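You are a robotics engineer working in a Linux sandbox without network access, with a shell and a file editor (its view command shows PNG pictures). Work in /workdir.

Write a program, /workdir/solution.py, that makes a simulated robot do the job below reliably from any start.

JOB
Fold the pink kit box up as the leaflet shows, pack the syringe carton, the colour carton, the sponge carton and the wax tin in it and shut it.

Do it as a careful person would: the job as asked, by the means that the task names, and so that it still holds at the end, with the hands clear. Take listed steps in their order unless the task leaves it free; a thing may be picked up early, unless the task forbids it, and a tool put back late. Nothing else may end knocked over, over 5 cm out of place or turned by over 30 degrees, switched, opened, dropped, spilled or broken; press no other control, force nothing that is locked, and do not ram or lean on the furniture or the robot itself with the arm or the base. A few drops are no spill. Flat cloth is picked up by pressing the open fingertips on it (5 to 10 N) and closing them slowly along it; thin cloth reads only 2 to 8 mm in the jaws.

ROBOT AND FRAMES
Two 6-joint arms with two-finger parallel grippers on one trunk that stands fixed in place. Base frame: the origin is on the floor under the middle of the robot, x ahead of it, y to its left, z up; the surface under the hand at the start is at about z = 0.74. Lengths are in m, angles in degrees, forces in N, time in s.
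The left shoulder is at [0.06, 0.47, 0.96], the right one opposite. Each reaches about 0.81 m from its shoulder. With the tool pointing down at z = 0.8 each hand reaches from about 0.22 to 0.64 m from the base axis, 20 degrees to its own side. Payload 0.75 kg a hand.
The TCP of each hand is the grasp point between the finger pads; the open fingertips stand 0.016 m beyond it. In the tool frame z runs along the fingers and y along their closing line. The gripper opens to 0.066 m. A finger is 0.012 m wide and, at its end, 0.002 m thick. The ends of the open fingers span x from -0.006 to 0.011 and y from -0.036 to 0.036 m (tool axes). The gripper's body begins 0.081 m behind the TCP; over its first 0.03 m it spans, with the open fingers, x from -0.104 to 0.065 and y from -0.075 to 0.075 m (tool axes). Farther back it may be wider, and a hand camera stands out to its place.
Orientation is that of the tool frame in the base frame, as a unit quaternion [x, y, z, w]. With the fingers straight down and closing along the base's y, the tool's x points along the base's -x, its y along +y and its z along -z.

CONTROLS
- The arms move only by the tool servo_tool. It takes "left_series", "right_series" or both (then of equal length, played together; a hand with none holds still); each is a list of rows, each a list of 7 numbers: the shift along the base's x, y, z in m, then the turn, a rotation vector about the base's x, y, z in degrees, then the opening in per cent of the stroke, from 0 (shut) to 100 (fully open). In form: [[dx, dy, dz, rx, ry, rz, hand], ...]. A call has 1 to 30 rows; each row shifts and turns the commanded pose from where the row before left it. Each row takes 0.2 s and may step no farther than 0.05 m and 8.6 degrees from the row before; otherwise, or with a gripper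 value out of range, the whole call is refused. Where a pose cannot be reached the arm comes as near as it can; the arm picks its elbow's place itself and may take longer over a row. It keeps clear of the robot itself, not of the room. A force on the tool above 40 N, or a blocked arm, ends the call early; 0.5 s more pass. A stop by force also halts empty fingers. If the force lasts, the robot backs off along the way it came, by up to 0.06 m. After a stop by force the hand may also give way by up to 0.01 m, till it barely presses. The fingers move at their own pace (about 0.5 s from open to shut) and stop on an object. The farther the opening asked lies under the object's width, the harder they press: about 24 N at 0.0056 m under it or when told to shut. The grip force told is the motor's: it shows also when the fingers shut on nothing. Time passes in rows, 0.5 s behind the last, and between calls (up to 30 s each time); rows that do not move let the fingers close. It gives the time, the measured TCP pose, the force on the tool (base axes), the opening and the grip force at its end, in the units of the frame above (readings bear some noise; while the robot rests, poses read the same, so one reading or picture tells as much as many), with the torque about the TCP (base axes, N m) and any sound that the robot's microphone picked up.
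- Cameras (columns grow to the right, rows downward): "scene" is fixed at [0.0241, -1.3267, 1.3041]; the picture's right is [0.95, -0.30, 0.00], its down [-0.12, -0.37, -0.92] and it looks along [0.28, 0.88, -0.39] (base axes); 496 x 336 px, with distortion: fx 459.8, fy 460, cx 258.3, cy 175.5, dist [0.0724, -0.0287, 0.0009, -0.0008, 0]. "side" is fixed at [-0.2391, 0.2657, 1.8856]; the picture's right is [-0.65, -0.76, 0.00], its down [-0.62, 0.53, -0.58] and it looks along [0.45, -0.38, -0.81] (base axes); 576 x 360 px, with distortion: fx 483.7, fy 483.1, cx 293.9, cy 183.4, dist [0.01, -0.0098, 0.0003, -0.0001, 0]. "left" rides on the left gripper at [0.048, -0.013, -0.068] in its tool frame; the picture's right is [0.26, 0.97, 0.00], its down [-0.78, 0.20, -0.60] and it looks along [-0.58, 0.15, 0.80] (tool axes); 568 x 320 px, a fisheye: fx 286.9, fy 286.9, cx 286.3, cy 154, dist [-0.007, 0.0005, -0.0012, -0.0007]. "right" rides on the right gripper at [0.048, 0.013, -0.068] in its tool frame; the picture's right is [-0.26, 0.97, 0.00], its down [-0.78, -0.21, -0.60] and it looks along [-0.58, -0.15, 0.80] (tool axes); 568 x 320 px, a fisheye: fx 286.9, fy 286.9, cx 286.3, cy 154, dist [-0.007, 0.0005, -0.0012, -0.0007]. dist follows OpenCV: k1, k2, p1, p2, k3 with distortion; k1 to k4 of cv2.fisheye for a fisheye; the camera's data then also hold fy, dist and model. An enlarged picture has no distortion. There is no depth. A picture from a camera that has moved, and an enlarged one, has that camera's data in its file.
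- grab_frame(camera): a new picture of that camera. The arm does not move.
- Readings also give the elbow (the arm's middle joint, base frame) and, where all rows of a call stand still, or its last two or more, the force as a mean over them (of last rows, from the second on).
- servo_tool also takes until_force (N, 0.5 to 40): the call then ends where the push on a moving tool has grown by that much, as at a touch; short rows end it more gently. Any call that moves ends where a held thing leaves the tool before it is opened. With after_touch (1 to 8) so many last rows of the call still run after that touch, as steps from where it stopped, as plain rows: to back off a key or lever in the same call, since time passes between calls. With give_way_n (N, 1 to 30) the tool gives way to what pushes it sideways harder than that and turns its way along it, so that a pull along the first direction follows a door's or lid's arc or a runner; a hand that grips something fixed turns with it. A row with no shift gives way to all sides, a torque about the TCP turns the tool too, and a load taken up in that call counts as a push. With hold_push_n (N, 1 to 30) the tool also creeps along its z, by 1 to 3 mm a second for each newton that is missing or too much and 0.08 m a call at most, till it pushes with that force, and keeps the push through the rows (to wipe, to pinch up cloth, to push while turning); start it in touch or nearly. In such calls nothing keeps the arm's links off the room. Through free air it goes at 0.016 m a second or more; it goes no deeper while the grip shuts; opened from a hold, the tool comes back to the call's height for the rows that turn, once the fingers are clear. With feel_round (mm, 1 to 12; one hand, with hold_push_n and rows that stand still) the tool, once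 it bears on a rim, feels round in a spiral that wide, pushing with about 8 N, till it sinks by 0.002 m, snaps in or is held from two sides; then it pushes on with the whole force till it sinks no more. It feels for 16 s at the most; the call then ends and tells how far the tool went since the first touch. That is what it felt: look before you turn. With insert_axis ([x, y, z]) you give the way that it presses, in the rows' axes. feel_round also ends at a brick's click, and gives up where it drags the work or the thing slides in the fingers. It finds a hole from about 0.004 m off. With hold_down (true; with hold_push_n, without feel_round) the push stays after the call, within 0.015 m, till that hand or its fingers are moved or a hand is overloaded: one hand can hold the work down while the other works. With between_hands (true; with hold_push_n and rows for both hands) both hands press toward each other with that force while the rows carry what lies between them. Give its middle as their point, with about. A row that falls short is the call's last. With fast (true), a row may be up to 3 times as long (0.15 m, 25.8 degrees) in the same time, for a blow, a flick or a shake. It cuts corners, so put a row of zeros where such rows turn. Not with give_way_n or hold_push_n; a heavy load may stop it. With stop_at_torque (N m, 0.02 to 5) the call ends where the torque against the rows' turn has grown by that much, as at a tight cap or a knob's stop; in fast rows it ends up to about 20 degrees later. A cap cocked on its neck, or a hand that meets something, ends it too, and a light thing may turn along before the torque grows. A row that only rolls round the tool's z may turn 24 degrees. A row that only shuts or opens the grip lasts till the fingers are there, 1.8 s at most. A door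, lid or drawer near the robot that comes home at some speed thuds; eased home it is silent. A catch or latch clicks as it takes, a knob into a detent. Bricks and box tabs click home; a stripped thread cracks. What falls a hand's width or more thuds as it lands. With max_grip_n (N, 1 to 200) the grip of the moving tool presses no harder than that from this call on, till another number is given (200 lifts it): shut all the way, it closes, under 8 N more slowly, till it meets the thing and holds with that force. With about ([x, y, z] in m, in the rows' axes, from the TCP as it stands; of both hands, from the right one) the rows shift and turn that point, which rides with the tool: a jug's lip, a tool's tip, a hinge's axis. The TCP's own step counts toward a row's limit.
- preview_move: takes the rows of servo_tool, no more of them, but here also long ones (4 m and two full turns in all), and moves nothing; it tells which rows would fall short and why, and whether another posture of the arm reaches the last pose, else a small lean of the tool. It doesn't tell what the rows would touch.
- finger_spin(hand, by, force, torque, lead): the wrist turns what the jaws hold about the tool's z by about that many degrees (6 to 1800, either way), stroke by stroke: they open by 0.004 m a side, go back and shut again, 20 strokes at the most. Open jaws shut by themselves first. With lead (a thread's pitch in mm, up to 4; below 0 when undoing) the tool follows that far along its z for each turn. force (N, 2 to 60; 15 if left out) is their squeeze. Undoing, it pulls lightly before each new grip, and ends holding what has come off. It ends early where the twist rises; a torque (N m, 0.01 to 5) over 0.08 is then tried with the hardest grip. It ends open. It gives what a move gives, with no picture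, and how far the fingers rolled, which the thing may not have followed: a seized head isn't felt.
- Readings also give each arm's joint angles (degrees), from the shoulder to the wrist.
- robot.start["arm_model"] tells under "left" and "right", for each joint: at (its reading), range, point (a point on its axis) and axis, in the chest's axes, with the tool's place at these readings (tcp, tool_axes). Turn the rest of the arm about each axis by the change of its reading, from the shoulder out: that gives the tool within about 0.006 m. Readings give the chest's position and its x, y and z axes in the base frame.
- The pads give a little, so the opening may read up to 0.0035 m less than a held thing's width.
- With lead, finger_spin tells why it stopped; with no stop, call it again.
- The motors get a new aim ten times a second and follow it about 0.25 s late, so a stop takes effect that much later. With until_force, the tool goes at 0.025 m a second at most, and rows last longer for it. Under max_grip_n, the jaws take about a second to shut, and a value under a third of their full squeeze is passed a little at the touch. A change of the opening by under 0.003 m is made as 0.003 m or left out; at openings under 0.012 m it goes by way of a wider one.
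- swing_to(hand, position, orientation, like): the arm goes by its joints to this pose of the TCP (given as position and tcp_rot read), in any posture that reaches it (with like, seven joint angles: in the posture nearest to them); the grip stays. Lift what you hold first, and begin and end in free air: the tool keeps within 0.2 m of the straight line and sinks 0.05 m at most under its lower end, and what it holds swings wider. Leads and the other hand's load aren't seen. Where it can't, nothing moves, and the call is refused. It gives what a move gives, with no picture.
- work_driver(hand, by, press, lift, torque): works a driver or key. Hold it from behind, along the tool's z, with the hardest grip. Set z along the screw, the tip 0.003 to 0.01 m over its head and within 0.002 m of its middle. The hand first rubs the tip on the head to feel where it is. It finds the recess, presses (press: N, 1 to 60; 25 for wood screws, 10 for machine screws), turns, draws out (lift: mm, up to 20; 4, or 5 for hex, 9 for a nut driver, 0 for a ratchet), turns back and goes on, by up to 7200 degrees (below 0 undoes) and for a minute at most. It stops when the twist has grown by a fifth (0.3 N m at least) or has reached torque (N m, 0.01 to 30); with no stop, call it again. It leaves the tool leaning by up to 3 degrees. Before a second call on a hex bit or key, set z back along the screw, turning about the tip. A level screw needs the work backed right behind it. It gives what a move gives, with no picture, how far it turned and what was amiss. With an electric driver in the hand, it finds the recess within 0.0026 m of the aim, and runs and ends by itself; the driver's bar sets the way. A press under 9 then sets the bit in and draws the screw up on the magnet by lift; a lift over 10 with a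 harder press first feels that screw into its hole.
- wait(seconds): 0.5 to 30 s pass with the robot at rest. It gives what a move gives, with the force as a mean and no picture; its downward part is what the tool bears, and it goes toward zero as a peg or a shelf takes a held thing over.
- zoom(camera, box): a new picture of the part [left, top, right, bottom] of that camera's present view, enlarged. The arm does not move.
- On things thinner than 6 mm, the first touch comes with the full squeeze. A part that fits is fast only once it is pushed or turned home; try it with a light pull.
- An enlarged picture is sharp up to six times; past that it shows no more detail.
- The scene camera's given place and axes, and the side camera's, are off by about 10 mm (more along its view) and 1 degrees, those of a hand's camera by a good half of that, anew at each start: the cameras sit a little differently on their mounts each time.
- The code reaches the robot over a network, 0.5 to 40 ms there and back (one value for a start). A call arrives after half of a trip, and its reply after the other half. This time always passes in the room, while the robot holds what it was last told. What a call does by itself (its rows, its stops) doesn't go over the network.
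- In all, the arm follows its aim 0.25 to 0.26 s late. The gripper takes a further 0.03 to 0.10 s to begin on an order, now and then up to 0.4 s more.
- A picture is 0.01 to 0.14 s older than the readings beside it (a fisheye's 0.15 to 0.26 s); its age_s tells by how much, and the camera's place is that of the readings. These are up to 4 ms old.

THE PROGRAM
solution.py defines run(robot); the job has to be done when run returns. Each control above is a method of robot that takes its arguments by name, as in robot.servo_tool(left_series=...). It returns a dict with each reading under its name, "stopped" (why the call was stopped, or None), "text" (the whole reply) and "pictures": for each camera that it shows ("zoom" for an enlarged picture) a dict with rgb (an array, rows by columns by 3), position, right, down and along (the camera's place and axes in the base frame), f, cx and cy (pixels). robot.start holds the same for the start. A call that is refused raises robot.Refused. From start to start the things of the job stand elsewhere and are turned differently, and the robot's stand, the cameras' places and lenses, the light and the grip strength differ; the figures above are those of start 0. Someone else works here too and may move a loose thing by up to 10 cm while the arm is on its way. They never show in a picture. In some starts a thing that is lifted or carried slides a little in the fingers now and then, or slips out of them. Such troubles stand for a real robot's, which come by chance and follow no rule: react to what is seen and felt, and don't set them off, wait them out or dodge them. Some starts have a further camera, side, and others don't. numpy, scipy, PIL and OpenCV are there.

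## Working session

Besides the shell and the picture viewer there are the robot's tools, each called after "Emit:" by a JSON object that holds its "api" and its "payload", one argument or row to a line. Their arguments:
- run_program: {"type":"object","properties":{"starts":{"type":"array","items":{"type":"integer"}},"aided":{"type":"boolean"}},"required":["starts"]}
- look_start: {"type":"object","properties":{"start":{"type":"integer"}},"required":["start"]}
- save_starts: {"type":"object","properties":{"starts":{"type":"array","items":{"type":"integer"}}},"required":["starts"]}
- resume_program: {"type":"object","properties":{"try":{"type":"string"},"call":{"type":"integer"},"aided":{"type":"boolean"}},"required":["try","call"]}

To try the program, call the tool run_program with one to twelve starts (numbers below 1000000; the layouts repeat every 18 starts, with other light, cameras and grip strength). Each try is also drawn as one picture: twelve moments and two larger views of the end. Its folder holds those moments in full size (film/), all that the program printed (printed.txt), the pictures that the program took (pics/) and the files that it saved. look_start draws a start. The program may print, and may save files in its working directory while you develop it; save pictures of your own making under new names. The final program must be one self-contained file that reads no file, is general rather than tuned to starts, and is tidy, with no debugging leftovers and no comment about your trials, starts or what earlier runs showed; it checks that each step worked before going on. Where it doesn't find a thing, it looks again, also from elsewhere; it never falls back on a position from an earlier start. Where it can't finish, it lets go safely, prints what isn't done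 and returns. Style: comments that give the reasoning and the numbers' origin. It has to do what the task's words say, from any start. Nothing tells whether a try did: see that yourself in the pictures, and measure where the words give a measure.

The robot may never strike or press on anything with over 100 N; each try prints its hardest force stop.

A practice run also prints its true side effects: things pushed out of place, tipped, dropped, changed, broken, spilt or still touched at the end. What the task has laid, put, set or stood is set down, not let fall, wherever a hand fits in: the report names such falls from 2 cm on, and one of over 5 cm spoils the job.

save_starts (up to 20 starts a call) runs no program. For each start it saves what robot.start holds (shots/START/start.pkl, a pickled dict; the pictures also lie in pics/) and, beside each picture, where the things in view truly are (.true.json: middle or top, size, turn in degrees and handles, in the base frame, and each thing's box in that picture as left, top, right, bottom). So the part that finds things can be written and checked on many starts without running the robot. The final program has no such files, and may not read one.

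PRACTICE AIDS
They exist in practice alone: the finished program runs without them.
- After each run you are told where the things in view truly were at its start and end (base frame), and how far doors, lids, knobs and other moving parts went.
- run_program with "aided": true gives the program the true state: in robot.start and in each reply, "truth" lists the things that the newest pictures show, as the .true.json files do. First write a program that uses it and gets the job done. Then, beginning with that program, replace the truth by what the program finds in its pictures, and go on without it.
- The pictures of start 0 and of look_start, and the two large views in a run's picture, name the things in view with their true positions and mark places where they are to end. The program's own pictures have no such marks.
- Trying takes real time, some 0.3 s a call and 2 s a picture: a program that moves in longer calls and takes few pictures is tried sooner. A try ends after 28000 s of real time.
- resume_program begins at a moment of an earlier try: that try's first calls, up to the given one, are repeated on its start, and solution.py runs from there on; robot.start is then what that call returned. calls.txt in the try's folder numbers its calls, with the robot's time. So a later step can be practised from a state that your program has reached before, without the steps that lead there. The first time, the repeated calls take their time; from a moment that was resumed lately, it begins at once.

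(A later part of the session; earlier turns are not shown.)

```bash
cd /workdir; cat src/e_arm.py src/f_bench.py
```

```text
# ---------------------------------------------------------------------------------------- the arms

# Measured on the robot, from the shoulder out: how stiffly each motor holds its aim (N m per
# degree), and by how many degrees friction leaves it short of it.
STIFFNESS = np.array([1.6, 4.0, 3.6, 0.75, 1.2, 0.2])
FRICTION = np.array([0.37, 0.8, 0.33, 0.22, 0.18, 0.33])
# The hand's outermost points in the tool frame: the ends of the fingers' rail, the bracket, the
# camera, the fingers' roots and the wrist. The first three follow the sizes given in the task.
HULL = np.array([(x, y, z) for xs, ys, zs in (((-14, 14), (-75, 75), (-81, -111)),
                                              ((-104,), (-22, 22), (-81, -130)),
                                              ((65,), (-25, 25), (-68, -100)),
                                              ((-22, 28), (-60, 60), (-40,)),
                                              ((-35, 35), (-35, 35), (-200,)))
                 for x in xs for y in ys for z in zs], float)
PLATFORM = np.array([170.0, 90.0])  # x and z of the front upper edge of the robot's own platform
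# The joints' ranges in robot.start['arm_model'] less a margin, and without the straight wrist.
JOINT_RANGE = np.array([(-168, -100, 0, -168, 12, -168), (168, 68.5, 165, 168, 122, 168)])
NO_PUSH = np.zeros(3)


class Arm:
    """One arm, moved by the true pose of its tool.

    The true joint angles are the read ones plus `offset`. The rows of servo_tool are steps of a
    commanded pose that cannot be read, so `aim` keeps book of it. Each aim lies beyond its goal by
    the friction, and by what the soft joints give under the force that the tool is to exert.
    """

    def __init__(self, rig, side):
        self.rig, self.side = rig, side
        self.offset = np.zeros(6)
        picture = rig.readings['pictures'][side]
        u, _, v = np.linalg.svd(np.column_stack([picture[k] for k in ('right', 'down', 'along')]))
        self.mount = inv(self.read_pose) @ frame(u @ v, np.multiply(picture['position'], 1000) - TABLE * Z)
        self.balance = np.ones(3, np.float32)
        self.opening = self.width
        self.finger = 0  # which fingertip bears the load: +-1 as in hand(), 0 for the middle
        self.slipped_at = None
        self.forget()

    def forget(self):
        """After a stop, the robot's aim is where the arm stands."""
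        self.aim, self.goal, self.trust = self.read_pose, self.pose, 0
        self.lag, self.load, self.trim = np.zeros(6), NO_PUSH, np.zeros(3)

    def reading(self, name):
        return np.array(self.rig.readings['%s_%s' % (self.side, name)], float)

    @property
    def read_pose(self):
        R = Rotation.from_quat(self.reading('tcp_rot')).as_matrix()
        return frame(R, self.reading('position') * 1000 - TABLE * Z)

    @property
    def q(self):
        return joints(self.side, self.read_pose)

    @property
    def pose(self):
        return forward(self.side, self.q + self.offset)

    @property
    def width(self):
        return float(self.reading('gripper_width')) * 1000

    @property
    def miss(self):
        """From the fingertips to where they should be."""
        return apply(self.goal, TIP) - apply(self.pose, TIP)

    def look(self):
        return View(self.rig.call('grab_frame', camera=self.side)['pictures'][self.side], self)

    def room(self, M, push=NO_PUSH):
        """How many mm the arm has to spare at a pose (or many), pushing with a force."""
        q = joints(self.side, M) - self.offset
        q = q + torques(self.side, q, TIP, push) / STIFFNESS
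        # By preview_move, the robot refuses aims with the wrist beyond 598 mm, with the hand near
        # the arm's own foot, or with HULL within 6 mm of PLATFORM.
        aim = forward(self.side, q)
        spare = [593 - norm(wrist(self.side, P), axis=-1) for P in (M, aim)]
        spare.append(norm((apply(M[..., None, :, :], HULL) - SHOULDER[self.side])[..., :2], axis=-1).min(-1) - 140)
        for P, keep in ((M, 0), (aim, 9)):
            beyond = apply(P[..., None, :, :], HULL)[..., ::2] - PLATFORM
            gap = np.where((beyond > 0).all(-1), norm(beyond, axis=-1), beyond.max(-1))
            spare.append(gap.min(-1) - keep)
        # A degree at a joint counts as 3 mm.
        spare.append(3 * np.minimum(q - JOINT_RANGE[0], JOINT_RANGE[1] - q).min(-1))
        if self.rig.leaflet:
            spare.append(self.rig.leaflet.distance(apply(M[..., None, :, :], HULL)).min(-1) - 8)
        return np.min(spare, 0)

    def _split(self, M):
        """Tip, lean and yaw: in these terms paths are straight and never wind the wrist up."""
        sideways = np.cross(M[:3, 2], Z)
        lean = sideways / (norm(sideways) + 1e-12) * np.degrees(np.arctan2(norm(sideways), -M[2, 2]))
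        upright = Rotation.from_rotvec(-lean, degrees=True).as_matrix() @ M[:3, :3] @ DOWN
        middle = -45 if self.side == 'left' else 45
        return np.r_[apply(M, TIP), lean, wrap(heading(upright[:, 0]) - middle) + middle]

    def _path(self, poses, openings, step, turn):
        a, was, path = self._split(self.goal), self.opening, []
        for M, opening in zip(poses, openings):
            b = self._split(M)
            count = int(max(norm(b[:3] - a[:3]) / step, norm(b[3:] - a[3:]) / turn, 0.01) - 1e-6) + 1
            for k in np.arange(1, count + 1) / count:
                x = a + (b - a) * k
                R = Rotation.from_rotvec(x[3:6], degrees=True).as_matrix() @ rot(Z, x[6]) @ DOWN
                path.append((frame(R, x[:3] - R @ TIP), was + (opening - was) * k))
            a, was = b, opening
        return path

    def move(self, poses, opening=None, push=None, step=25, turn=6, rest=0, **options):
        """Runs through poses, then rests for some rows. Returns why the robot stopped, or None.

        `opening` is one width, taken up at once, or one for each pose. The force that the tool
        exerts goes over to `push` along the way. `step` and `turn` are the most for a row.
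        """
        poses = np.reshape(poses, (-1, 4, 4))
        if np.ndim(opening) == 0:
            self.opening = self.opening if opening is None else opening
            opening = [self.opening] * len(poses)
        path = self._path(poses, opening, step, turn)
        loads = np.linspace(self.load, self.load if push is None else push, len(path) + 1)[1:]
        plan = [(*point, load) for point, load in zip(path, loads)]
        plan += plan[-1:] * rest
        if (norm(wrist(self.side, poses), axis=-1) > 600).any():
            raise Trouble('the %s arm does not reach its goal' % self.side)
        while plan:
            rows = [self._row(*point) for point in plan[:30]]
            reply = self.rig.call('servo_tool', **{self.side + '_series': rows}, **options)
            short = 'out of reach' in reply['text'] or norm(self.miss) > 35
            stopped = reply['stopped'] or ('it fell short' if short else None)
            # Card that slides off a pad ends a call just as a lost load does; the move goes on.
            slipped = stopped and re.search(r'row (\d+).*held thing left', stopped)
            if stopped:
                self.forget()
            if slipped:
                self.slipped_at = apply(self.pose, TIP)
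            elif stopped:
                return stopped
            done = int(slipped[1]) if slipped else 30
            plan = plan[done:] or (plan[-1:] if slipped and len(plan) > 1 else [])
        return None

    def _row(self, M, opening, load):
        q = joints(self.side, M)
        # Friction changes sides as soon as a joint's goal has moved by a tenth of a degree.
        self.lag = np.clip(self.lag + (q - joints(self.side, self.goal)) / 0.06, -1, 1)
        q = q - self.offset
        point = TIP + Y * self.finger * min(opening + 3, OPEN) / 2
        aim = forward(self.side, q + FRICTION * self.lag + torques(self.side, q, point, load) / STIFFNESS)
        way = aim[:3, 3] + self.trim - self.aim[:3, 3]
        turn = Rotation.from_matrix(aim[:3, :3] @ self.aim[:3, :3].T).as_rotvec(degrees=True)
        part = min(1, 49 / (norm(way) + 1e-9), 8.5 / (norm(turn) + 1e-9))  # a row's limits
        R = Rotation.from_rotvec(turn * part, degrees=True).as_matrix()
        self.aim = frame(R @ self.aim[:3, :3], self.aim[:3, 3] + way * part)
        self.goal, self.opening, self.load = M, opening, load
        return np.r_[way * part / 1000, turn * part, np.clip(100 * opening / OPEN, 0, 100)].tolist()

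    def reach(self, poses, opening=None, within=None, **options):
        """Moves through free air and comes to rest, with `within` that near to the last pose."""
        poses = np.reshape(poses, (-1, 4, 4))
        for _ in range(4):
            self.goal, self.load, self.trim = self.pose, NO_PUSH, np.zeros(3)
            stopped = self.move(poses, opening, rest=3, **options)
            if stopped:
                raise Trouble('the %s arm was stopped: %s' % (self.side, stopped))
            # Nothing touches the tool, so what a moved joint misses by is an error in the books.
            wrong = (self.q + self.offset - joints(self.side, self.goal)) * abs(self.lag)
            self.aim = forward(self.side, joints(self.side, self.aim) + wrong * (0.6 if self.trust else 1))
            self.trust += 1
            if within is None or norm(self.miss) < within:
                return
            poses = poses[-1:]

    def make_up(self, rows=2):
        """Under load: aims farther by most of what the tips still miss, by 12 mm in all at most."""
        self.trim = self.trim + 0.7 * self.miss
        self.trim *= min(1, 12 / (norm(self.trim) + 1e-9))
        if rows:
            self.move([self.goal] * rows)

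    def travel(self, M, height, opening=None, within=None):
        """Goes to a pose by way of a height that clears whatever lies between."""
        ends = [self.pose, M]
        over = [shift(0, 0, max(0, height - apply(P, TIP)[2])) @ P for P in ends]
        near = norm(ends[0][:2, 3] - M[:2, 3]) < 15 and norm(untwist(inv(ends[0]) @ M)[3:]) < 10
        self.reach([M] if near else [*over, M], opening, within, step=35, turn=7)

    def grip(self, opening, force=200, rows=6):
        """Opens or shuts the jaws in place; under a force limit they need over a second."""
        return self.move([self.goal] * rows, opening, max_grip_n=force)


class Rig:
    """The robot: its latest readings, its two arms, and the leaflet that they must keep clear of."""

    def __init__(self, robot):
        self.robot, self.readings, self.leaflet, self.clicks = robot, robot.start, None, 0
        self.left, self.right = Arm(self, 'left'), Arm(self, 'right')
        self.arms = (self.left, self.right)

    def call(self, name, **arguments):
        try:
            reply = getattr(self.robot, name)(**arguments)
        except self.robot.Refused as refusal:
            raise Trouble('the robot refused %s: %s' % (name, refusal)) from refusal
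        if 'left_position' in reply:
            self.readings = reply
        self.clicks += str(reply.get('heard')).count('click')
        return reply

    def wait(self, seconds):
        self.call('wait', seconds=float(seconds))


def looking_at(target, distance, yaw=0, lean=0, toward=0):
    """Tool pose whose camera has the target in the part of its picture that the fingers leave free."""
    R = hand((0, 0, 0), yaw, lean, toward)[:3, :3]
    # The lens sits at (48, 0, -68); that free part lies 22 degrees ahead of the fingers' axis.
    return frame(R, np.asarray(target, float) - R @ ((48, 0, -68) + distance * rot(Y, -22) @ Z))


class Calibration:
    """Joint offsets and camera mounts that make all pictures of the resting box agree."""

    def __init__(self, rig, views):
        self.arms = rig.arms
        self.mounts, weights = [], []
        for arm in self.arms:
            mount, information = fit_mount([v for v in views if v.arm is arm])
            arm.mount = mount
            self.mounts.append(mount)
            # Offsets are 1 to 2 degrees a joint.
            weights.append(np.block([[np.eye(6) / 1.7, np.zeros((6, 6))],
                                     [np.zeros((6, 6)), np.linalg.cholesky(information).T]]))
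        self.weights = np.array(weights)
        self.x = np.zeros((2, 12))
        self.places, self.sightings = [], []

    def begin(self, pose):
        """Starts a series of pictures during which the box stays where it is."""
        self.places.append([*pose[:2, 3], heading(pose[:, 0])])

    def add(self, view, fit):
        C = inv(view.pose) @ fit.pose
        # The fit's own doubt, and 0.4 mm and 0.08 degrees that the joints add from pose to pose.
        doubt = inv(fit.information + np.diag(np.r_[np.full(6, 1e-4), np.full(len(NAMES), 1.0)]))[:6, :6]
        swing = np.eye(6)
        swing[:3, 3:] = np.radians(np.cross(inv(C)[:3, 3], np.eye(3))).T
        doubt += swing @ np.diag(np.repeat([0.4, 0.08], 3) ** 2) @ swing.T
        self.sightings.append((self.arms.index(view.arm), view.q, len(self.places) - 1, inv(C),
                               np.linalg.cholesky(inv(doubt)).T))

    def _misfits(self, x):
        own, places = x[:24].reshape(2, 12), x[24:].reshape(-1, 3)
        mounts = [remount(mount, part[6:]) for mount, part in zip(self.mounts, own)]
        out = [(self.weights @ own[..., None]).ravel()]
        for k, q, place, seen, weight in self.sightings:
            camera = forward(self.arms[k].side, q + own[k, :6]) @ mounts[k]
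            misfit = weight @ untwist(seen @ inv(camera) @ planar(*places[place]))
            # A picture that disagrees with the rest by far counts for little.
            out.append(misfit / (1 + (misfit ** 2).sum() / 30) ** 0.25)
        return np.concatenate(out)

    def solve(self):
        """Sets the arms' calibration and returns the box's pose."""
        x = least_squares(self._misfits, np.r_[self.x.ravel(), np.ravel(self.places)], max_nfev=12).x
        self.x, self.places = x[:24].reshape(2, 12), list(x[24:].reshape(-1, 3))
        for arm, mount, part in zip(self.arms, self.mounts, self.x):
            arm.offset, arm.mount = part[:6], remount(mount, part[6:])
            arm.goal = arm.pose
        return planar(*self.places[-1])


# ----------------------------------------------------------------------------- looking and finding

class Bench:
    """The scene as it is known, and the ways of looking at it."""

    def __init__(self, robot):
        self.rig = Rig(robot)
        self.left, self.right = self.rig.arms
        self.box, self.items = Box(), kit_items()
        self.calibration, self.table, self.views = None, None, []

    def other(self, arm):
        return self.right if arm is self.left else self.left

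    def fly(self, arm, M, opening=None, within=None):
        """Takes a hand to a pose in the world, over the box and the things."""
        arm.travel(M, max(self.box.top, 20) + 35, opening, within)

    def park(self, arm):
        """Takes an arm to its own side, out of the other's way."""
        M = hand((290, 340 if arm is self.left else -400, 230))
        if norm(arm.pose[:3, 3] - M[:3, 3]) > 30:
            self.fly(arm, M, OPEN)

    def look_round(self):
        """Pictures of the whole table; leaning toward the robot, a camera sees the far side."""
        views = []
        for arm in self.rig.arms:
            self.park(arm)
        for arm, places in ((self.left, (330, 110)), (self.right, (-380, -160))):
            for y, lean in zip(np.repeat(places, 2), (-25, 18, 18, -25)):
                self.fly(arm, hand((300, y, 260), 0, lean), OPEN)
                views.append(arm.look())
            self.park(arm)
        return views

    def survey(self):
        """Finds the flat blank, calibrates the arms on it, and maps what else is on the table."""
        for arm in self.rig.arms:
            arm.travel(hand((290, 340 if arm is self.left else -400, 260)), 260, OPEN)
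        self.views = self.look_round()
        self.calibration = Calibration(self.rig, self.views)
        self.box.pose = search_box(self.views, self.box.angles, planar(400, -150, 0), 320, 60)
        self.calibration.begin(self.box.pose)
        for view in sorted(self.views, key=self._blank_in_view, reverse=True)[:4]:
            self.calibrate_by(view)
        if not self.calibration.sightings:
            raise Trouble('the flat box was not found')
        for arm in (self.right, self.left):
            if self.calibrate(arm) < 2:
                raise Trouble('the %s camera did not make out the flat box' % arm.side)
            arm.balance = white_balance([v for v in self.views if v.arm is arm], self.box)
            self.park(arm)
        self.rig.leaflet = Leaflet(self.views)
        for item in self.items:
            if not self.sight(item, self.views, 2.5):
                self.find(item)
        self.table = TableMap(self.views, self.box, self.items)

    def _blank_in_view(self, view):
        return (~view.colours_at(apply(self.box.pose, RIM_POINT)[None])[1]).sum()

    def calibrate_by(self, view):
        """Adds a picture to the calibration if it shows the box well."""
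        box, sigma = self.box, np.r_[25, 25, 15, 4, 4, 4, np.clip(self.box.doubt, 0.3, 2)]
        fit = Fit(view, box.pose, box.angles, sigma)
        if fit.share < 0.75:
            fit = max(fit, Fit(view, search_box([view], box.angles, box.pose, 80, 15), box.angles, sigma),
                      key=lambda f: f.found.sum())
        # The first fit's search was drawn to its guess; this one starts from the answer.
        fit = Fit(view, fit.pose, box.angles, np.minimum(sigma, [4] * 3 + [1] * 3 + [2] * len(NAMES)))
        if fit.share < 0.65 or fit.found.sum() < 80:
            return False
        self.calibration.add(view, fit)
        box.pose = self.calibration.solve()
        return True

    def calibrate(self, arm):
        """Looks at the box's near end with the hand turned and leant in ways as it will be at work."""
        s, good = (1 if arm is self.left else -1), 0
        for u, v, distance, yaw, lean, toward in (
                (0, 100, 270, 0, 0, 0), (60, 90, 220, -90, 15, 90), (-60, 100, 200, 0, 40, 90),
                (0, 120, 210, 90, 25, 45), (60, 60, 230, -45, 30, 180), (-80, 110, 190, 0, 25, 20),
                (0, 90, 330, -60, 35, 100), (0, 110, 280, 30, 45, 110), (0, 130, 340, 0, 30, 120),
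                (0, 150, 380, -90, 30, 90), (0, 150, 400, -45, 45, 130)):
            v += 50 * (arm is self.right)
            M = self.box.pose @ looking_at((u, s * v, 0), distance, s * yaw, lean, s * toward)
            # The leaflet stands behind the blank and leans away from it.
            tip = apply(M, TIP)
            if arm.room(M) > 0 and tip[0] < self.box.pose[0, 3] + 60 and apply(inv(self.box.pose), tip)[0] < 60:
                arm.travel(M, 120, OPEN)
                self.views.append(arm.look())
                good += self.calibrate_by(self.views[-1])
            if good == 6:
                break
        return good

    def viewpoints(self, arm, target, distance):
        """Poses from which an arm can look at a point, the plainest first and each unlike the last."""
        home = heading(SHOULDER[arm.side] - target)
        options = grid([0, 60], [0, 45, -45, 90, -90], [0, 15, 30, 45], [home, 180, 0]).reshape(-1, 4)
        options = options[np.argsort(abs(options[:, :3]) @ (0.4, 0.3, 1), kind='stable')]
        poses = np.array([looking_at(target, distance + more, *turns) for more, *turns in options])
        others = apply(self.other(arm).pose, HULL)
        apart = norm(apply(poses[:, None], HULL)[:, :, None] - others, axis=-1).min((1, 2))
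        eyes = []
        for M in poses[(arm.room(poses) > 0) & (apart > 90) & (apply(poses, TIP)[:, 2] > self.box.top + 30)]:
            eye = apply(M, arm.mount[:3, 3])
            if all(norm(eye - before) > 90 for before in eyes):
                eyes.append(eye)
                yield M

    def observe(self, arm, *names, at=None, within=2.5):
        """Looks at the box from above until it is made out and the named creases are measured."""
        box, wanted = self.box, [INDEX[name] for name in names]
        if at is None:
            at = np.mean([box.points(n, CORNERS[INDEX[n]]).mean(0) for n in names or ['base']], 0) * (0.8, 0.9, 1)
        seen = False
        for _, M in zip(range(4), self.viewpoints(arm, apply(box.pose, at), 260)):
            self.fly(arm, M, OPEN)
            seen |= box.update(arm.look())
            if seen and (box.doubt[wanted] < within).all():
                return
        if not seen or (box.doubt[wanted] > 2.5 * within).any():
            raise Trouble('the %s camera did not make out the %s' % (arm.side, ' and '.join(names) or 'box'))

    def sight(self, item, views, worst):
        """Takes the item's pose from its best sighting in some pictures, if one is good enough."""
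        found = [(misfit + (0 if item.pose is None else 0.004 * norm(M[:2, 3] - item.pose[:2, 3])), M)
                 for view in views for misfit, M in item.sightings(view, self.box)
                 if misfit < worst and 150 < M[0, 3] < 760 and -600 < M[1, 3] < 420]
        if found:
            item.pose = min(found, key=lambda f: f[0])[1]
        return bool(found)

    def find(self, item, arm=None):
        """Looks for an item where it was last seen, and failing that all over the table."""
        for attempt in range(3):
            if item.pose is not None:
                looker = arm or (self.left if item.pose[1, 3] > -100 else self.right)
                self.park(self.other(looker))
                for _ in range(2):
                    # A partial sighting only tells where to look next.
                    for _, M in zip(range(2), self.viewpoints(looker, item.pose[:3, 3], 260)):
                        self.fly(looker, M, OPEN)
                        view = looker.look()
                        if self.sight(item, [view], 2.5 + attempt):
                            return
                    if not self.sight(item, [view], 9):
                        break
            self.sight(item, self.look_round(), 9)
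        raise Trouble('the %s was not found' % item.name)
```

```bash
cd /workdir; cat src/g_mover.py src/i_lid.py src/j_job.py
```

```text
# ------------------------------------------------------------------------------------ moving things

# What the flat blank and the low fingers round it take up of the table: half width, v from, v to.
WORK_AREA = np.array([(155, -320, 165), (105, -320, 195), (50, -320, 245)])
BOX_AREA = np.array([(150, -320, 105)])  # the same once the front wall is up
ITEM_GRIP = 8  # N: ample for things of some tens of grams, and gentle on light cartons


def beyond_area(area, B, P):
    """How far points P (world) lie outside an area round the box at pose(s) B; the least of them."""
    u, v, _ = np.moveaxis(apply(inv(B)[..., None, :, :], P), -1, 0)
    return np.min([np.max([abs(u) - half, low - v, v - high], 0) for half, low, high in area], 0).min(-1)


def between(A, B, count):
    """Poses on the table, evenly from A to B."""
    a, b = ([*M[:2, 3], heading(M[:, 0])] for M in (A, B))
    return planar(*np.linspace(a, b, count).T)


class Mover(Bench):
    """Moves the things and the box to where the arms can work on them."""

    def __init__(self, robot):
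        super().__init__(robot)
        self.site = None  # where the box is to be for the work that needs both arms

    # ---- things

    def grasps(self, item, packing=False):
        """Tool poses in the item's frame, the width that each grips, and how awkward each is."""
        slack = (0, 25, -25) if item.size[0] > 100 and not packing else (0,)
        grips = item.grips if item.round or not packing else item.grips[:1]
        leans, rolls = ((0, 10, -10), (0,)) if packing else ((0, 15, -15, 30, -30, 42, -42), (0, 13, -13))
        poses, widths, costs = [], [], []
        for grip, flip, lean, roll, along in itertools.product(grips, (0, 180), leans, rolls, slack):
            width = item.size[1] if item.round or grip else item.size[0]
            R = rot(Z, grip + flip - 90) @ rot(X, roll) @ rot(Y, lean) @ DOWN
            # The fingertips end 5 mm above the table, the last 16 mm of the pads round the middle.
            tip = (along, 0, 5 + (width / 2 + 6) * np.sin(np.radians(abs(roll)))) + 8 * R[:, 2] * (1, 1, 0)
            M = frame(R, tip - R @ TIP)
            if apply(M, HULL[HULL[:, 2] < -60])[:, 2].min() > 28:
                poses.append(M)
                widths.append(width)
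                costs.append(abs(lean) * 0.4 + abs(roll) * 1.2 + abs(along) * 0.3 + (width > 50) * 5)
        return np.array(poses), np.array(widths), np.array(costs)

    def clear_of_others(self, item, P):
        """How far points (..., n, 3) are from the other things and from the box; the least of them."""
        spare = [np.full(P.shape[:-1], 100.0)]
        for thing in self.items:
            if thing is not item:
                spare.append((abs(apply(inv(thing.pose), P)[..., :2]) - thing.size[:2] / 2).max(-1))
        corners = self.box.corners
        area = [(abs(corners[:, 0]).max(), corners[:, 1].min(), corners[:, 1].max())]
        return np.minimum(np.min(spare, (0, -1)), beyond_area(area, self.box.pose, P[..., None, :]).min(-1) + 6)

    def grasp_room(self, arm, item, M, width):
        """Room for the arm, and for its open fingers beside the item, at world poses M."""
        fingers = grid([-8, 14], [-1, 1], [8]).reshape(-1, 3)
        fingers = fingers * np.stack(np.broadcast_arrays(1, np.minimum(width + 16, OPEN) / 2 + 7, 1), -1)[..., None, :]
        spare = self.clear_of_others(item, apply(M[..., None, :, :], fingers))
        return np.minimum(np.minimum(arm.room(M), arm.room(shift(0, 0, 70) @ M)), 2 * spare)

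    def best_grasp(self, arm, item, packing=False):
        """(pose in the item's frame, width) of the arm's best grasp, or None."""
        G, widths, costs = self.grasps(item, packing)
        room = self.grasp_room(arm, item, item.pose @ G, widths)
        k = np.argmax(np.minimum(room, 12) - costs - 1000 * (room < 0))
        return (G[k], widths[k]) if room[k] >= 0 else None

    def free_spot(self, arm, item, grasp, width, keep_free):
        """Where the arm best sets the item down: out of the way and handy for the left hand, or
        failing that nearer to the left arm. Returns None if there is no such place.
        """
        places = grid(np.arange(200, 640, 12), np.arange(-120, 400, 12), np.arange(0, 360, 30)).reshape(-1, 3)
        places = places[norm(places[:, :2] - SHOULDER['left'][:2], axis=1) < 620]
        B = planar(*places.T)
        rim = apply(B[:, None], item.rim)
        # Other things are kept far enough off for a finger to fit between.
        spare = np.minimum(self.table.room(rim).min(-1) - 10, self.clear_of_others(item, rim) - 24)
        B, rim, spare = B[spare > 0], rim[spare > 0], spare[spare > 0]
        spare = np.minimum(spare, self.grasp_room(arm, item, B @ grasp, width))
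        G, widths, costs = self.grasps(item, True)
        handy = self.grasp_room(self.left, item, B[:, None] @ G[costs < 9], widths[costs < 9]).max(-1) - 4
        away = np.min([beyond_area(area, M, rim) for area, M in keep_free], 0)
        # Things go as far out of the way as they can without taking the room of those to follow.
        score = (np.minimum(spare, 8) + np.minimum(handy, 8) + np.minimum(away, 15) + 100 * (away > 0) * (handy > 0)
                 - 0.01 * norm(B[:, :2, 3] - item.pose[:2, 3], axis=1) - 1000 * (spare < 0))
        if len(B) == 0 or score.max() < -500:
            return None
        return B[score.argmax()]

    def pick(self, arm, item, grasp, width):
        """Takes the item, unless a last look shows that it has been moved. Tells if it is held."""
        opening = min(width + 16, OPEN)
        self.park(self.other(arm))
        self.fly(arm, shift(0, 0, 50) @ item.pose @ grasp, OPEN)
        before = item.pose
        if not self.sight(item, [arm.look()], 6.5) or norm(item.pose[:2, 3] - before[:2, 3]) > 12:
            return False
        # The outline does not tell a thing's ends apart, nor the tin's turn.
        turned = 0 if item.round else wrap(heading(item.pose[:, 0]) - heading(before[:, 0]), 180)
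        item.pose = planar(*item.pose[:2, 3], heading(before[:, 0]) + turned)
        M = item.pose @ grasp
        if abs(turned) > 15 or arm.room(M) < -4:
            return False
        arm.reach(shift(0, 0, 22) @ M, opening, within=1.5)
        arm.reach(M, step=8)
        arm.grip(0, ITEM_GRIP, rows=9)
        if abs(arm.width - width + 1) < 6:
            return True
        self.let_go(arm, opening)
        return False

    def let_go(self, arm, opening):
        arm.grip(opening, rows=3)
        arm.reach(shift(0, 0, 60) @ arm.pose, step=12)

    def bring(self, arm, item, grasp, width, target, height):
        """Carries the held item with its underside at a height, and sets it down at the target."""
        M = target @ grasp
        over = [shift(0, 0, height + apply(grasp, TIP)[2] - apply(P, TIP)[2]) @ P for P in (arm.goal, M)]
        for poses, step in ((over[:1], 10), (over[1:], 15), ([shift(0, 0, 9) @ M], 8)):
            arm.slipped_at = apply(poses[0], TIP)
            arm.reach(poses, within=1.5, step=step, turn=5)
            if abs(arm.width - width + 1) > 7:
                item.pose = planar(*arm.slipped_at[:2], 0)
                self.let_go(arm, OPEN)
                return False
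        arm.move([M] * 3, step=3)
        item.pose = planar(*target[:2, 3], heading(target[:, 0]))
        self.let_go(arm, min(width + 10, OPEN))
        return True

    def stow(self, item, keep_free):
        """Gets an item out of the areas given, to where the left hand can take it for packing."""
        def done():
            rim = apply(item.pose, item.rim)
            return (min(beyond_area(area, M, rim) for area, M in keep_free) > -4
                    and self.best_grasp(self.left, item, True))

        for _ in range(7):
            if done():
                return
            self.find(item)
            for arm in self.rig.arms if not done() else ():
                grasp = self.best_grasp(arm, item)
                spot = grasp and self.free_spot(arm, item, *grasp, keep_free)
                if spot is not None and norm(untwist(inv(spot) @ item.pose)) > 15:
                    height = 32 + (self.box.top if self.box.top > 10 else 0)
                    if self.pick(arm, item, *grasp):
                        self.bring(arm, item, *grasp, spot, height)
                    self.find(item)
                    break
            else:
                break
        if not done():
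            raise Trouble('the %s could not be put out of the way' % item.name)

    def make_way(self, area, poses):
        """Stows every loose thing that lies in the area round any of these poses of the box."""
        keep_free = [(area, M) for M in poses] + [(WORK_AREA if self.box['wall top'] < 70 else BOX_AREA, self.site)]
        for item in sorted(self.items, key=lambda item: norm(item.pose[:3, 3] - SHOULDER['left'])):
            if not item.packed:
                self.stow(item, keep_free)

    # ---- the box

    def work(self, arm, poses, opening=None, push=None, **options):
        """Arm.move with poses and force in the box frame."""
        B = self.box.pose
        return arm.move(B @ np.asarray(poses), opening, None if push is None else B[:3, :3] @ push, **options)

    def hover(self, arm, M, opening):
        """Goes to a pose of the box frame and looks; if the box has been moved, goes after it."""
        for _ in range(3):
            before = self.box.pose
            self.fly(arm, before @ M, opening)
            if not self.box.update(arm.look()):
                self.observe(arm)
                if norm(untwist(inv(before) @ self.box.pose)) < 4:
                    return self.fly(arm, self.box.pose @ M, opening)
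            elif norm(untwist(inv(before) @ self.box.pose)) < 8:
                return None
            if arm.room(self.box.pose @ M) < 0:
                break
        raise Trouble('the box is not where it was')

    def press(self, arm, pose_at, force, lean=0, sideways=NO_PUSH):
        """Sets the fingertips down on flat card, pose_at(height of the tips), and keeps them pressed.

        The aim first goes as far under the card as the soft arm needs for that force; the robot's
        own control, which pushes along the fingers, then only has to trim it.
        """
        arm.reach(self.box.pose @ pose_at(8), within=1.5)
        self.work(arm, [pose_at(z) for z in (5.5, CARD, CARD, CARD, CARD)], push=sideways - (force - 1) * Z)
        self.work(arm, [pose_at(CARD)] * 4, **holding(force, lean))

    def unload(self, arm):
        """Takes the force off until the tips have just left the card."""
        M, pressed = arm.goal, apply(arm.pose, TIP)[2]
        for rise in range(2, 16, 3):
            arm.move([shift(0, 0, rise) @ M] * 3, push=NO_PUSH)
            if apply(arm.pose, TIP)[2] > pressed + 0.7:
                break
        arm.trust = 0

    def lift_off(self, arm, height=70):
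        """Takes the force off before moving away: a pressed tip would drag the card along."""
        self.unload(arm)
        arm.finger = 0
        arm.reach(shift(0, 0, height) @ arm.pose)

    def room_at(self, B, needs):
        """The least room, with the box at pose(s) B, for it and for (arm, pose, force) in its frame."""
        corners = apply(B[..., None, :, :], self.box.corners)
        spare = [self.rig.leaflet.distance(corners).min(-1) - 10, corners[..., 0].min(-1) - 110,
                 self.table.room(apply(B[..., None, :, :], grid([-75, 75], [-200, 70], [0]).reshape(-1, 3))).min(-1) - 5]
        return np.min(spare + [arm.room(B @ M, B[..., :3, :3] @ push) for arm, M, push in needs], 0)

    def best_place(self, needs, near, yaws=tuple(range(-20, 21, 4))):
        """The box's pose with the most room, up to 18 mm, and of those the nearest to a given one."""
        places = grid(np.arange(280, 480, 10), np.arange(-300, 100, 10), yaws).reshape(-1, 3)
        B = planar(*places.T)
        room = self.room_at(B, needs)
        way = norm((places - (*near[:2, 3], heading(near[:, 0]))) * (1, 1, 4), axis=1)
        k = np.argmax(np.minimum(room, 18) - 0.08 * way - 100 * (room < 0))
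        if room[k] < -3:
            raise Trouble('there is no place for the box at which the arms can do the next step')
        return B[k]

    def ensure(self, needs):
        """Moves the box, and things in its way, until it lies where these poses can be taken."""
        area = WORK_AREA if self.box['wall top'] < 70 else BOX_AREA
        for attempt in range(6):
            box = self.box
            if self.room_at(box.pose, needs) > (0 if attempt < 3 else -5):
                return self.make_way(area, [box.pose])
            if max(box['near side'], box['far side']) > 65:
                target = self.best_place(needs, between(box.pose, self.site, 4)[2])
                move = self.carry
            else:
                target = self.best_place(needs, box.pose, [heading(box.pose[:, 0])])
                move = self.drag
            self.make_way(area, between(box.pose, target, 5))
            move(target)
        raise Trouble('the box could not be moved to where the arms can work on it')

    def _best_hold(self, holds, target):
        """Of (cost, arm, pose, force), the one with room for the longest part of the way."""
        way = between(self.box.pose, target, 7)
        rooms = np.array([np.minimum.accumulate(arm.room(way @ M, push)) for _, arm, M, push in holds])
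        k = np.argmax(100 * (rooms > 0).sum(1) + np.clip(rooms[:, -1], 0, 15) - [hold[0] for hold in holds])
        if rooms[k, 1] <= 0:
            raise Trouble('neither arm can move the box')
        return holds[k][1], holds[k][2], way[(rooms[k] > 0).sum() - 1]

    def drag(self, target):
        """Slides the flat blank under two pressed fingertips: card grips them better than the table."""
        down = -14 * Z
        arm, M, target = self._best_hold(
            [(abs(v + 60) / 10 + lean / 5, arm, hand((0, v, 0), 0, lean, 180), down)
             for arm in self.rig.arms for v in (-60, 0, -150, 60) for lean in (0, 25)], target)
        self.park(self.other(arm))
        self.hover(arm, shift(0, 0, 60) @ M, OPEN)
        self.press(arm, lambda z: shift(0, 0, z) @ M, 13)
        way = (target @ M - self.box.pose @ M)[:3, 3]
        arm.move([arm.goal] * 2, push=down + 6 * way / (norm(way) + 1e-9))
        arm.move(target @ shift(0, 0, CARD) @ M, step=5, **holding(12))
        self.lift_off(arm)
        self.box.pose = target
        self.observe(arm)

    def carry(self, target):
        """Slides and turns the box by a raised side, held by its faces 20 mm below its top."""
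        holds = []
        for name, s in (('near side', -1), ('far side', 1)):
            if self.box[name] > 65:
                for arm, v, yaw in itertools.product(self.rig.arms, (0, -40, 40), (90, -90)):
                    tip = self.box.points(name, (s * 118, v, CARD / 2))
                    holds.append((abs(v) / 8, arm, hand(tip, yaw, s * (90 - self.box[name])), NO_PUSH))
        arm, M, target = self._best_hold(holds, target)
        self.park(self.other(arm))
        self.hover(arm, M @ shift(0, 0, -70), OPEN)
        arm.reach(self.box.pose @ M @ shift(0, 0, -30), 36)
        arm.reach(self.box.pose @ M, within=2, step=12)
        arm.grip(0, 16, rows=7)
        arm.reach(between(self.box.pose, target, 3)[1:] @ shift(0, 0, 2) @ M, step=10, turn=3)
        arm.reach(target @ M, within=2)
        self.box.pose = target
        arm.grip(30, rows=3)
        arm.reach(target @ M @ shift(0, 0, -50), step=15)
        self.observe(arm)


def holding(force, lean=0):
    """Options under which the robot keeps a downward force, also after the call."""
    return {'hold_push_n': float(force * np.cos(np.radians(lean))), 'hold_down': True}


# ----------------------------------------------------------------------------- packing and shutting

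def on_lid(wall, lid, along, off=CARD / 2):
    """(v, z) of a point at a distance from the lid's crease, `off` outside the middle of its card."""
    return ((76.6, CARD / 2) + 47 * unit(wall) + along * unit(wall + lid) + off * unit(wall + lid - 90)) * (-1, 1)


LID = 143.3  # from its crease to the flap's


def flap_grip(lift, flap, along=19):
    """The right hand on the flap, the lid lifted by an angle; the back wall's crease takes most."""
    at = on_lid(0.8 * lift, 0.2 * lift, LID, 0) + along * unit(lift + flap) * (-1, 1)
    return hand((0, *at), 0, min(45, lift + flap - 90), 90)


def lid_scoop(point, lean, opening=OPEN):
    """The right hand behind the lid, with its lower fingertip at (v, z)."""
    return hand((0, *point), 0, lean, -90, -1, opening)


def straddle(total, along, over=0, opening=36, dip=46):
    """The left hand astride the flap's crease, the lid being `total` degrees from flat.

    The upper fingertip is on the lid; the lower one lies `dip` degrees under the lid's plane.
    """
    return hand((0, *on_lid(86, total - 86, along, CARD / 2 + over)), 0, dip + total - 180, 90, -1, opening)


RIM_PIN = hand((0, 74.5, 50), 0, 45, 90)        # on top of the front wall
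BACK_STOP = hand((0, -84, 34), -90, 35, -90)    # both fingertips just behind the back wall
# Rows of back wall, lid, where the fingertip touches the lid, the hand's lean and its opening. The
# tip moves outward: sliding inward, it would fold the lid before the wall and crush the back ears.
RAISING = ((25, 12, 102, 65, OPEN), (45, 14, 106, 65, OPEN), (65, 15, 111, 65, OPEN),
           (80, 15, 116, 62, OPEN), (92, 16, 120, 58, OPEN))
CURLING = ((90, 30, 120, 55, OPEN), (89, 48, 118, 50, 30), (88, 62, 105, 45, 0))
HANDOVER = (87, 70, 90, 43, 0)


def lid_push(wall, lid, along, lean, opening, gap=0):
    return lid_scoop(on_lid(wall, lid, along, CARD / 2 + gap), lean, opening)


class Packer(Folder):
    """Packs the things, and shuts the lid as the leaflet's last two steps show."""

    def pack_needs(self):
        return [(self.left, hand((*item.slot[:2], z), item.slot[2]), NO_PUSH)
                for item in self.items for z in (8, 75)]

    def lid_needs(self):
        left, right = self.left, self.right
        return [(right, M, NO_PUSH) for M in (flap_grip(0, 60), flap_grip(40, 60), lid_scoop((-300, 7), 60),
                                              lid_push(*RAISING[-1]), lid_push(*HANDOVER), BACK_STOP)] + [
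            (left, RIM_PIN, -12 * Z), (left, straddle(157, 140, 40), NO_PUSH),
            (left, straddle(180, 122, 0, 55, 0), -8 * Z)]

    def in_box(self, item):
        """Whether its outline lies within the walls, give or take the 4 mm that a sighting errs."""
        u, v, _ = apply(inv(self.box.pose) @ item.pose, item.rim).T
        return abs(u).max() < 94 and -79 < v.min() and v.max() < 72

    def pack(self):
        """Sets each thing down in its slot, and sees that it lies there."""
        box, left = self.box, self.left
        for item in self.items:
            for _ in range(0 if item.packed else 5):
                self.ensure(self.pack_needs() + self.lid_needs())
                self.park(self.right)
                self.observe(left)
                self.find(item)
                grasp = self.best_grasp(left, item, True)
                if grasp and self.pick(left, item, *grasp):
                    u, v, yaw = item.slot
                    target = shift(0, 0, CARD) @ planar(u, v, yaw + 90 - heading(grasp[0][:, 1]))
                    self.bring(left, item, *grasp, box.pose @ target, box.top + 12)
                    self.find(item, left)
                    item.packed = self.in_box(item)
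                    if item.packed:
                        break
            if not item.packed:
                raise Trouble('the %s is not in the box' % item.name)

    @property
    def lid_total(self):
        return self.box['back wall'] + self.box['lid']

    def observe_lid(self, arm, wall, lid, doubt):
        self.box.expect('back wall', wall, doubt)
        self.box.expect('lid', lid, doubt)
        self.observe(arm, 'lid', within=5)

    def lift_by_flap(self, lift):
        """Lifts the lid until its creases keep its end high enough for a finger to pass under."""
        box, right = self.box, self.right
        start, flap = self.lid_total, box['flap']
        self.hover(right, flap_grip(start, flap, 80), OPEN)
        right.reach(box.pose @ flap_grip(start, flap, 45), 36)
        right.reach(box.pose @ flap_grip(start, flap), within=2, step=12)
        right.grip(0, 10, rows=7)
        self.work(right, [flap_grip(a, flap) for a in np.linspace(start, lift, 6)[1:]], step=12)
        self.rig.wait(10)
        # Eased back to where the card would hold it, the lid does not spring from the fingers.
        self.work(right, [flap_grip(a, flap) for a in np.linspace(lift, lift / 2, 4)[1:]], step=12)
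        right.grip(36, rows=3)
        right.reach(box.pose @ flap_grip(lift / 2, flap, 80))
        self.observe_lid(right, 0.2 * lift, 0.05 * lift, 5)

    def raise_back(self):
        """Leaflet, step 7: the right hand stands the back wall up and curls the lid over the box."""
        box, left, right = self.box, self.left, self.right
        self.hover(left, shift(0, 0, 50) @ RIM_PIN, OPEN)
        left.reach(box.pose @ shift(0, 0, 5) @ RIM_PIN, 0, within=2)
        self.work(left, [shift(0, 0, z) @ RIM_PIN for z in (2, 0, 0, 0)], push=(0, -1, -12))
        for lift in (42, 50, 58, None):
            height = on_lid(box['back wall'], box['lid'], LID)[1]
            if height > 14:
                break
            if lift is None:
                raise Trouble('the lid does not stay off the table')
            self.lift_by_flap(lift)
        rows = [row for row in RAISING + CURLING if row[0] + row[1] > self.lid_total + 5]
        right.finger = -1
        if self.lid_total < 30:
            # The upper finger has to pass over the flap, so the lower one goes in as high as it can.
            z = max(6, height - 12)
            self.hover(right, lid_scoop((-300, z + 60), 60), OPEN)
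            right.reach(box.pose @ lid_scoop((-290, z), 60), within=2)
            self.work(right, [lid_scoop((-262, z), 60), lid_scoop((-250, z + 7), 60),
                              lid_scoop((-232, max(36, z + 14)), 62)], step=6)
        else:
            behind = (box['back wall'], box['lid'], *(rows or CURLING[-1:])[0][2:])
            right.travel(box.pose @ lid_push(*behind, 45), box.top + 35, behind[-1])
            right.reach(box.pose @ lid_push(*behind, 8))
        for row in rows:
            if self.work(right, lid_push(*row), [row[-1]], step=10):
                raise Trouble('the lid jammed')
            if row == RAISING[-1]:
                self.rig.wait(15)  # for the back wall's crease to take its set
        self.lift_off(left, 5)
        left.reach(box.pose @ np.array([shift(0, 60, 25) @ RIM_PIN, hand((0, 140, 130), 0, 30, 90)]), 36)
        self.work(right, [lid_push(*HANDOVER)] * 3, 0, step=4)
        right.finger = 0
        box.expect('back wall', HANDOVER[0], 2.5)
        box.expect('lid', HANDOVER[1], 5)

    def tuck_flap(self):
        """Leaflet, step 8: the left hand holds the flap bent in while it lowers the lid, then lets
        it spring against the front wall. The right hand keeps the box from sliding away.
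        """
        box, left, right = self.box, self.left, self.right
        left.reach(box.pose @ straddle(self.lid_total, 150, 40), OPEN)
        box.expect('flap', box['flap'], 5)
        if not box.update(left.look()) or not 140 < self.lid_total < 168:
            raise Trouble('the lid does not stand over the box')
        total = self.lid_total
        left.finger = -1
        left.reach(box.pose @ straddle(total, 140, 25), 36)
        left.reach(box.pose @ straddle(total, 134, 6), within=1.5)
        self.work(left, straddle(total + 1, 132), push=-2 * Z, step=3)
        right.reach([shift(0, 0, 30) @ right.pose, box.pose @ shift(0, -46, 56) @ BACK_STOP])
        right.reach(box.pose @ shift(0, -14, 0) @ BACK_STOP, 50)
        right.reach(box.pose @ BACK_STOP, within=1.5)
        for angle, along, force in ((total, 122, 2), (total, 112, 4), (total, 106, 5), (163, 106, 5), (169, 106, 4)):
            self.work(left, straddle(max(angle, total), along), push=(0, -force, -2), step=3)
        # The lower finger leaves over the front wall as the jaws open and the hand comes upright.
        self.work(left, [straddle(170, 112, 0, 40, 35), straddle(171, 120, 0, 55, 15)], [40, 55], -3 * Z, step=3)
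        for angle, force in ((175, 4), (179, 5), (180, 5)):
            self.work(left, straddle(angle, 122, 0, 55, 0), push=-force * Z, step=3)
        self.rig.wait(30)
        self.lift_off(left)
        right.reach(box.pose @ np.array([shift(0, -15, 0) @ BACK_STOP, shift(0, -50, 70) @ BACK_STOP]))
        self.park(right)
        box.expect('flap', 87, 3)
        self.observe_lid(left, 87, 90, 6)

    def shut_lid(self):
        if self.lid_total < 175:
            self.ensure(self.lid_needs())
            self.raise_back()
            self.tuck_flap()
        if self.lid_total < 175:
            raise Trouble('the lid stands open by %.0f degrees' % (180 - self.lid_total))


# ----------------------------------------------------------------------------------------- the job

class Job(Packer):
    def clear_the_table(self):
        """Chooses where the box is to be folded, and takes the things out of its way."""
        self.site = self.best_place(self.ear_needs() + self.front_needs(), planar(375, -50, 0))
        self.make_way(WORK_AREA, between(self.box.pose, self.site, 5))

    def steps(self):
        return [self.survey, self.clear_the_table, self.fold_sides, self.fold_ears, self.raise_front,
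                self.roll_front, self.fold_wings, self.pack, self.shut_lid]
```

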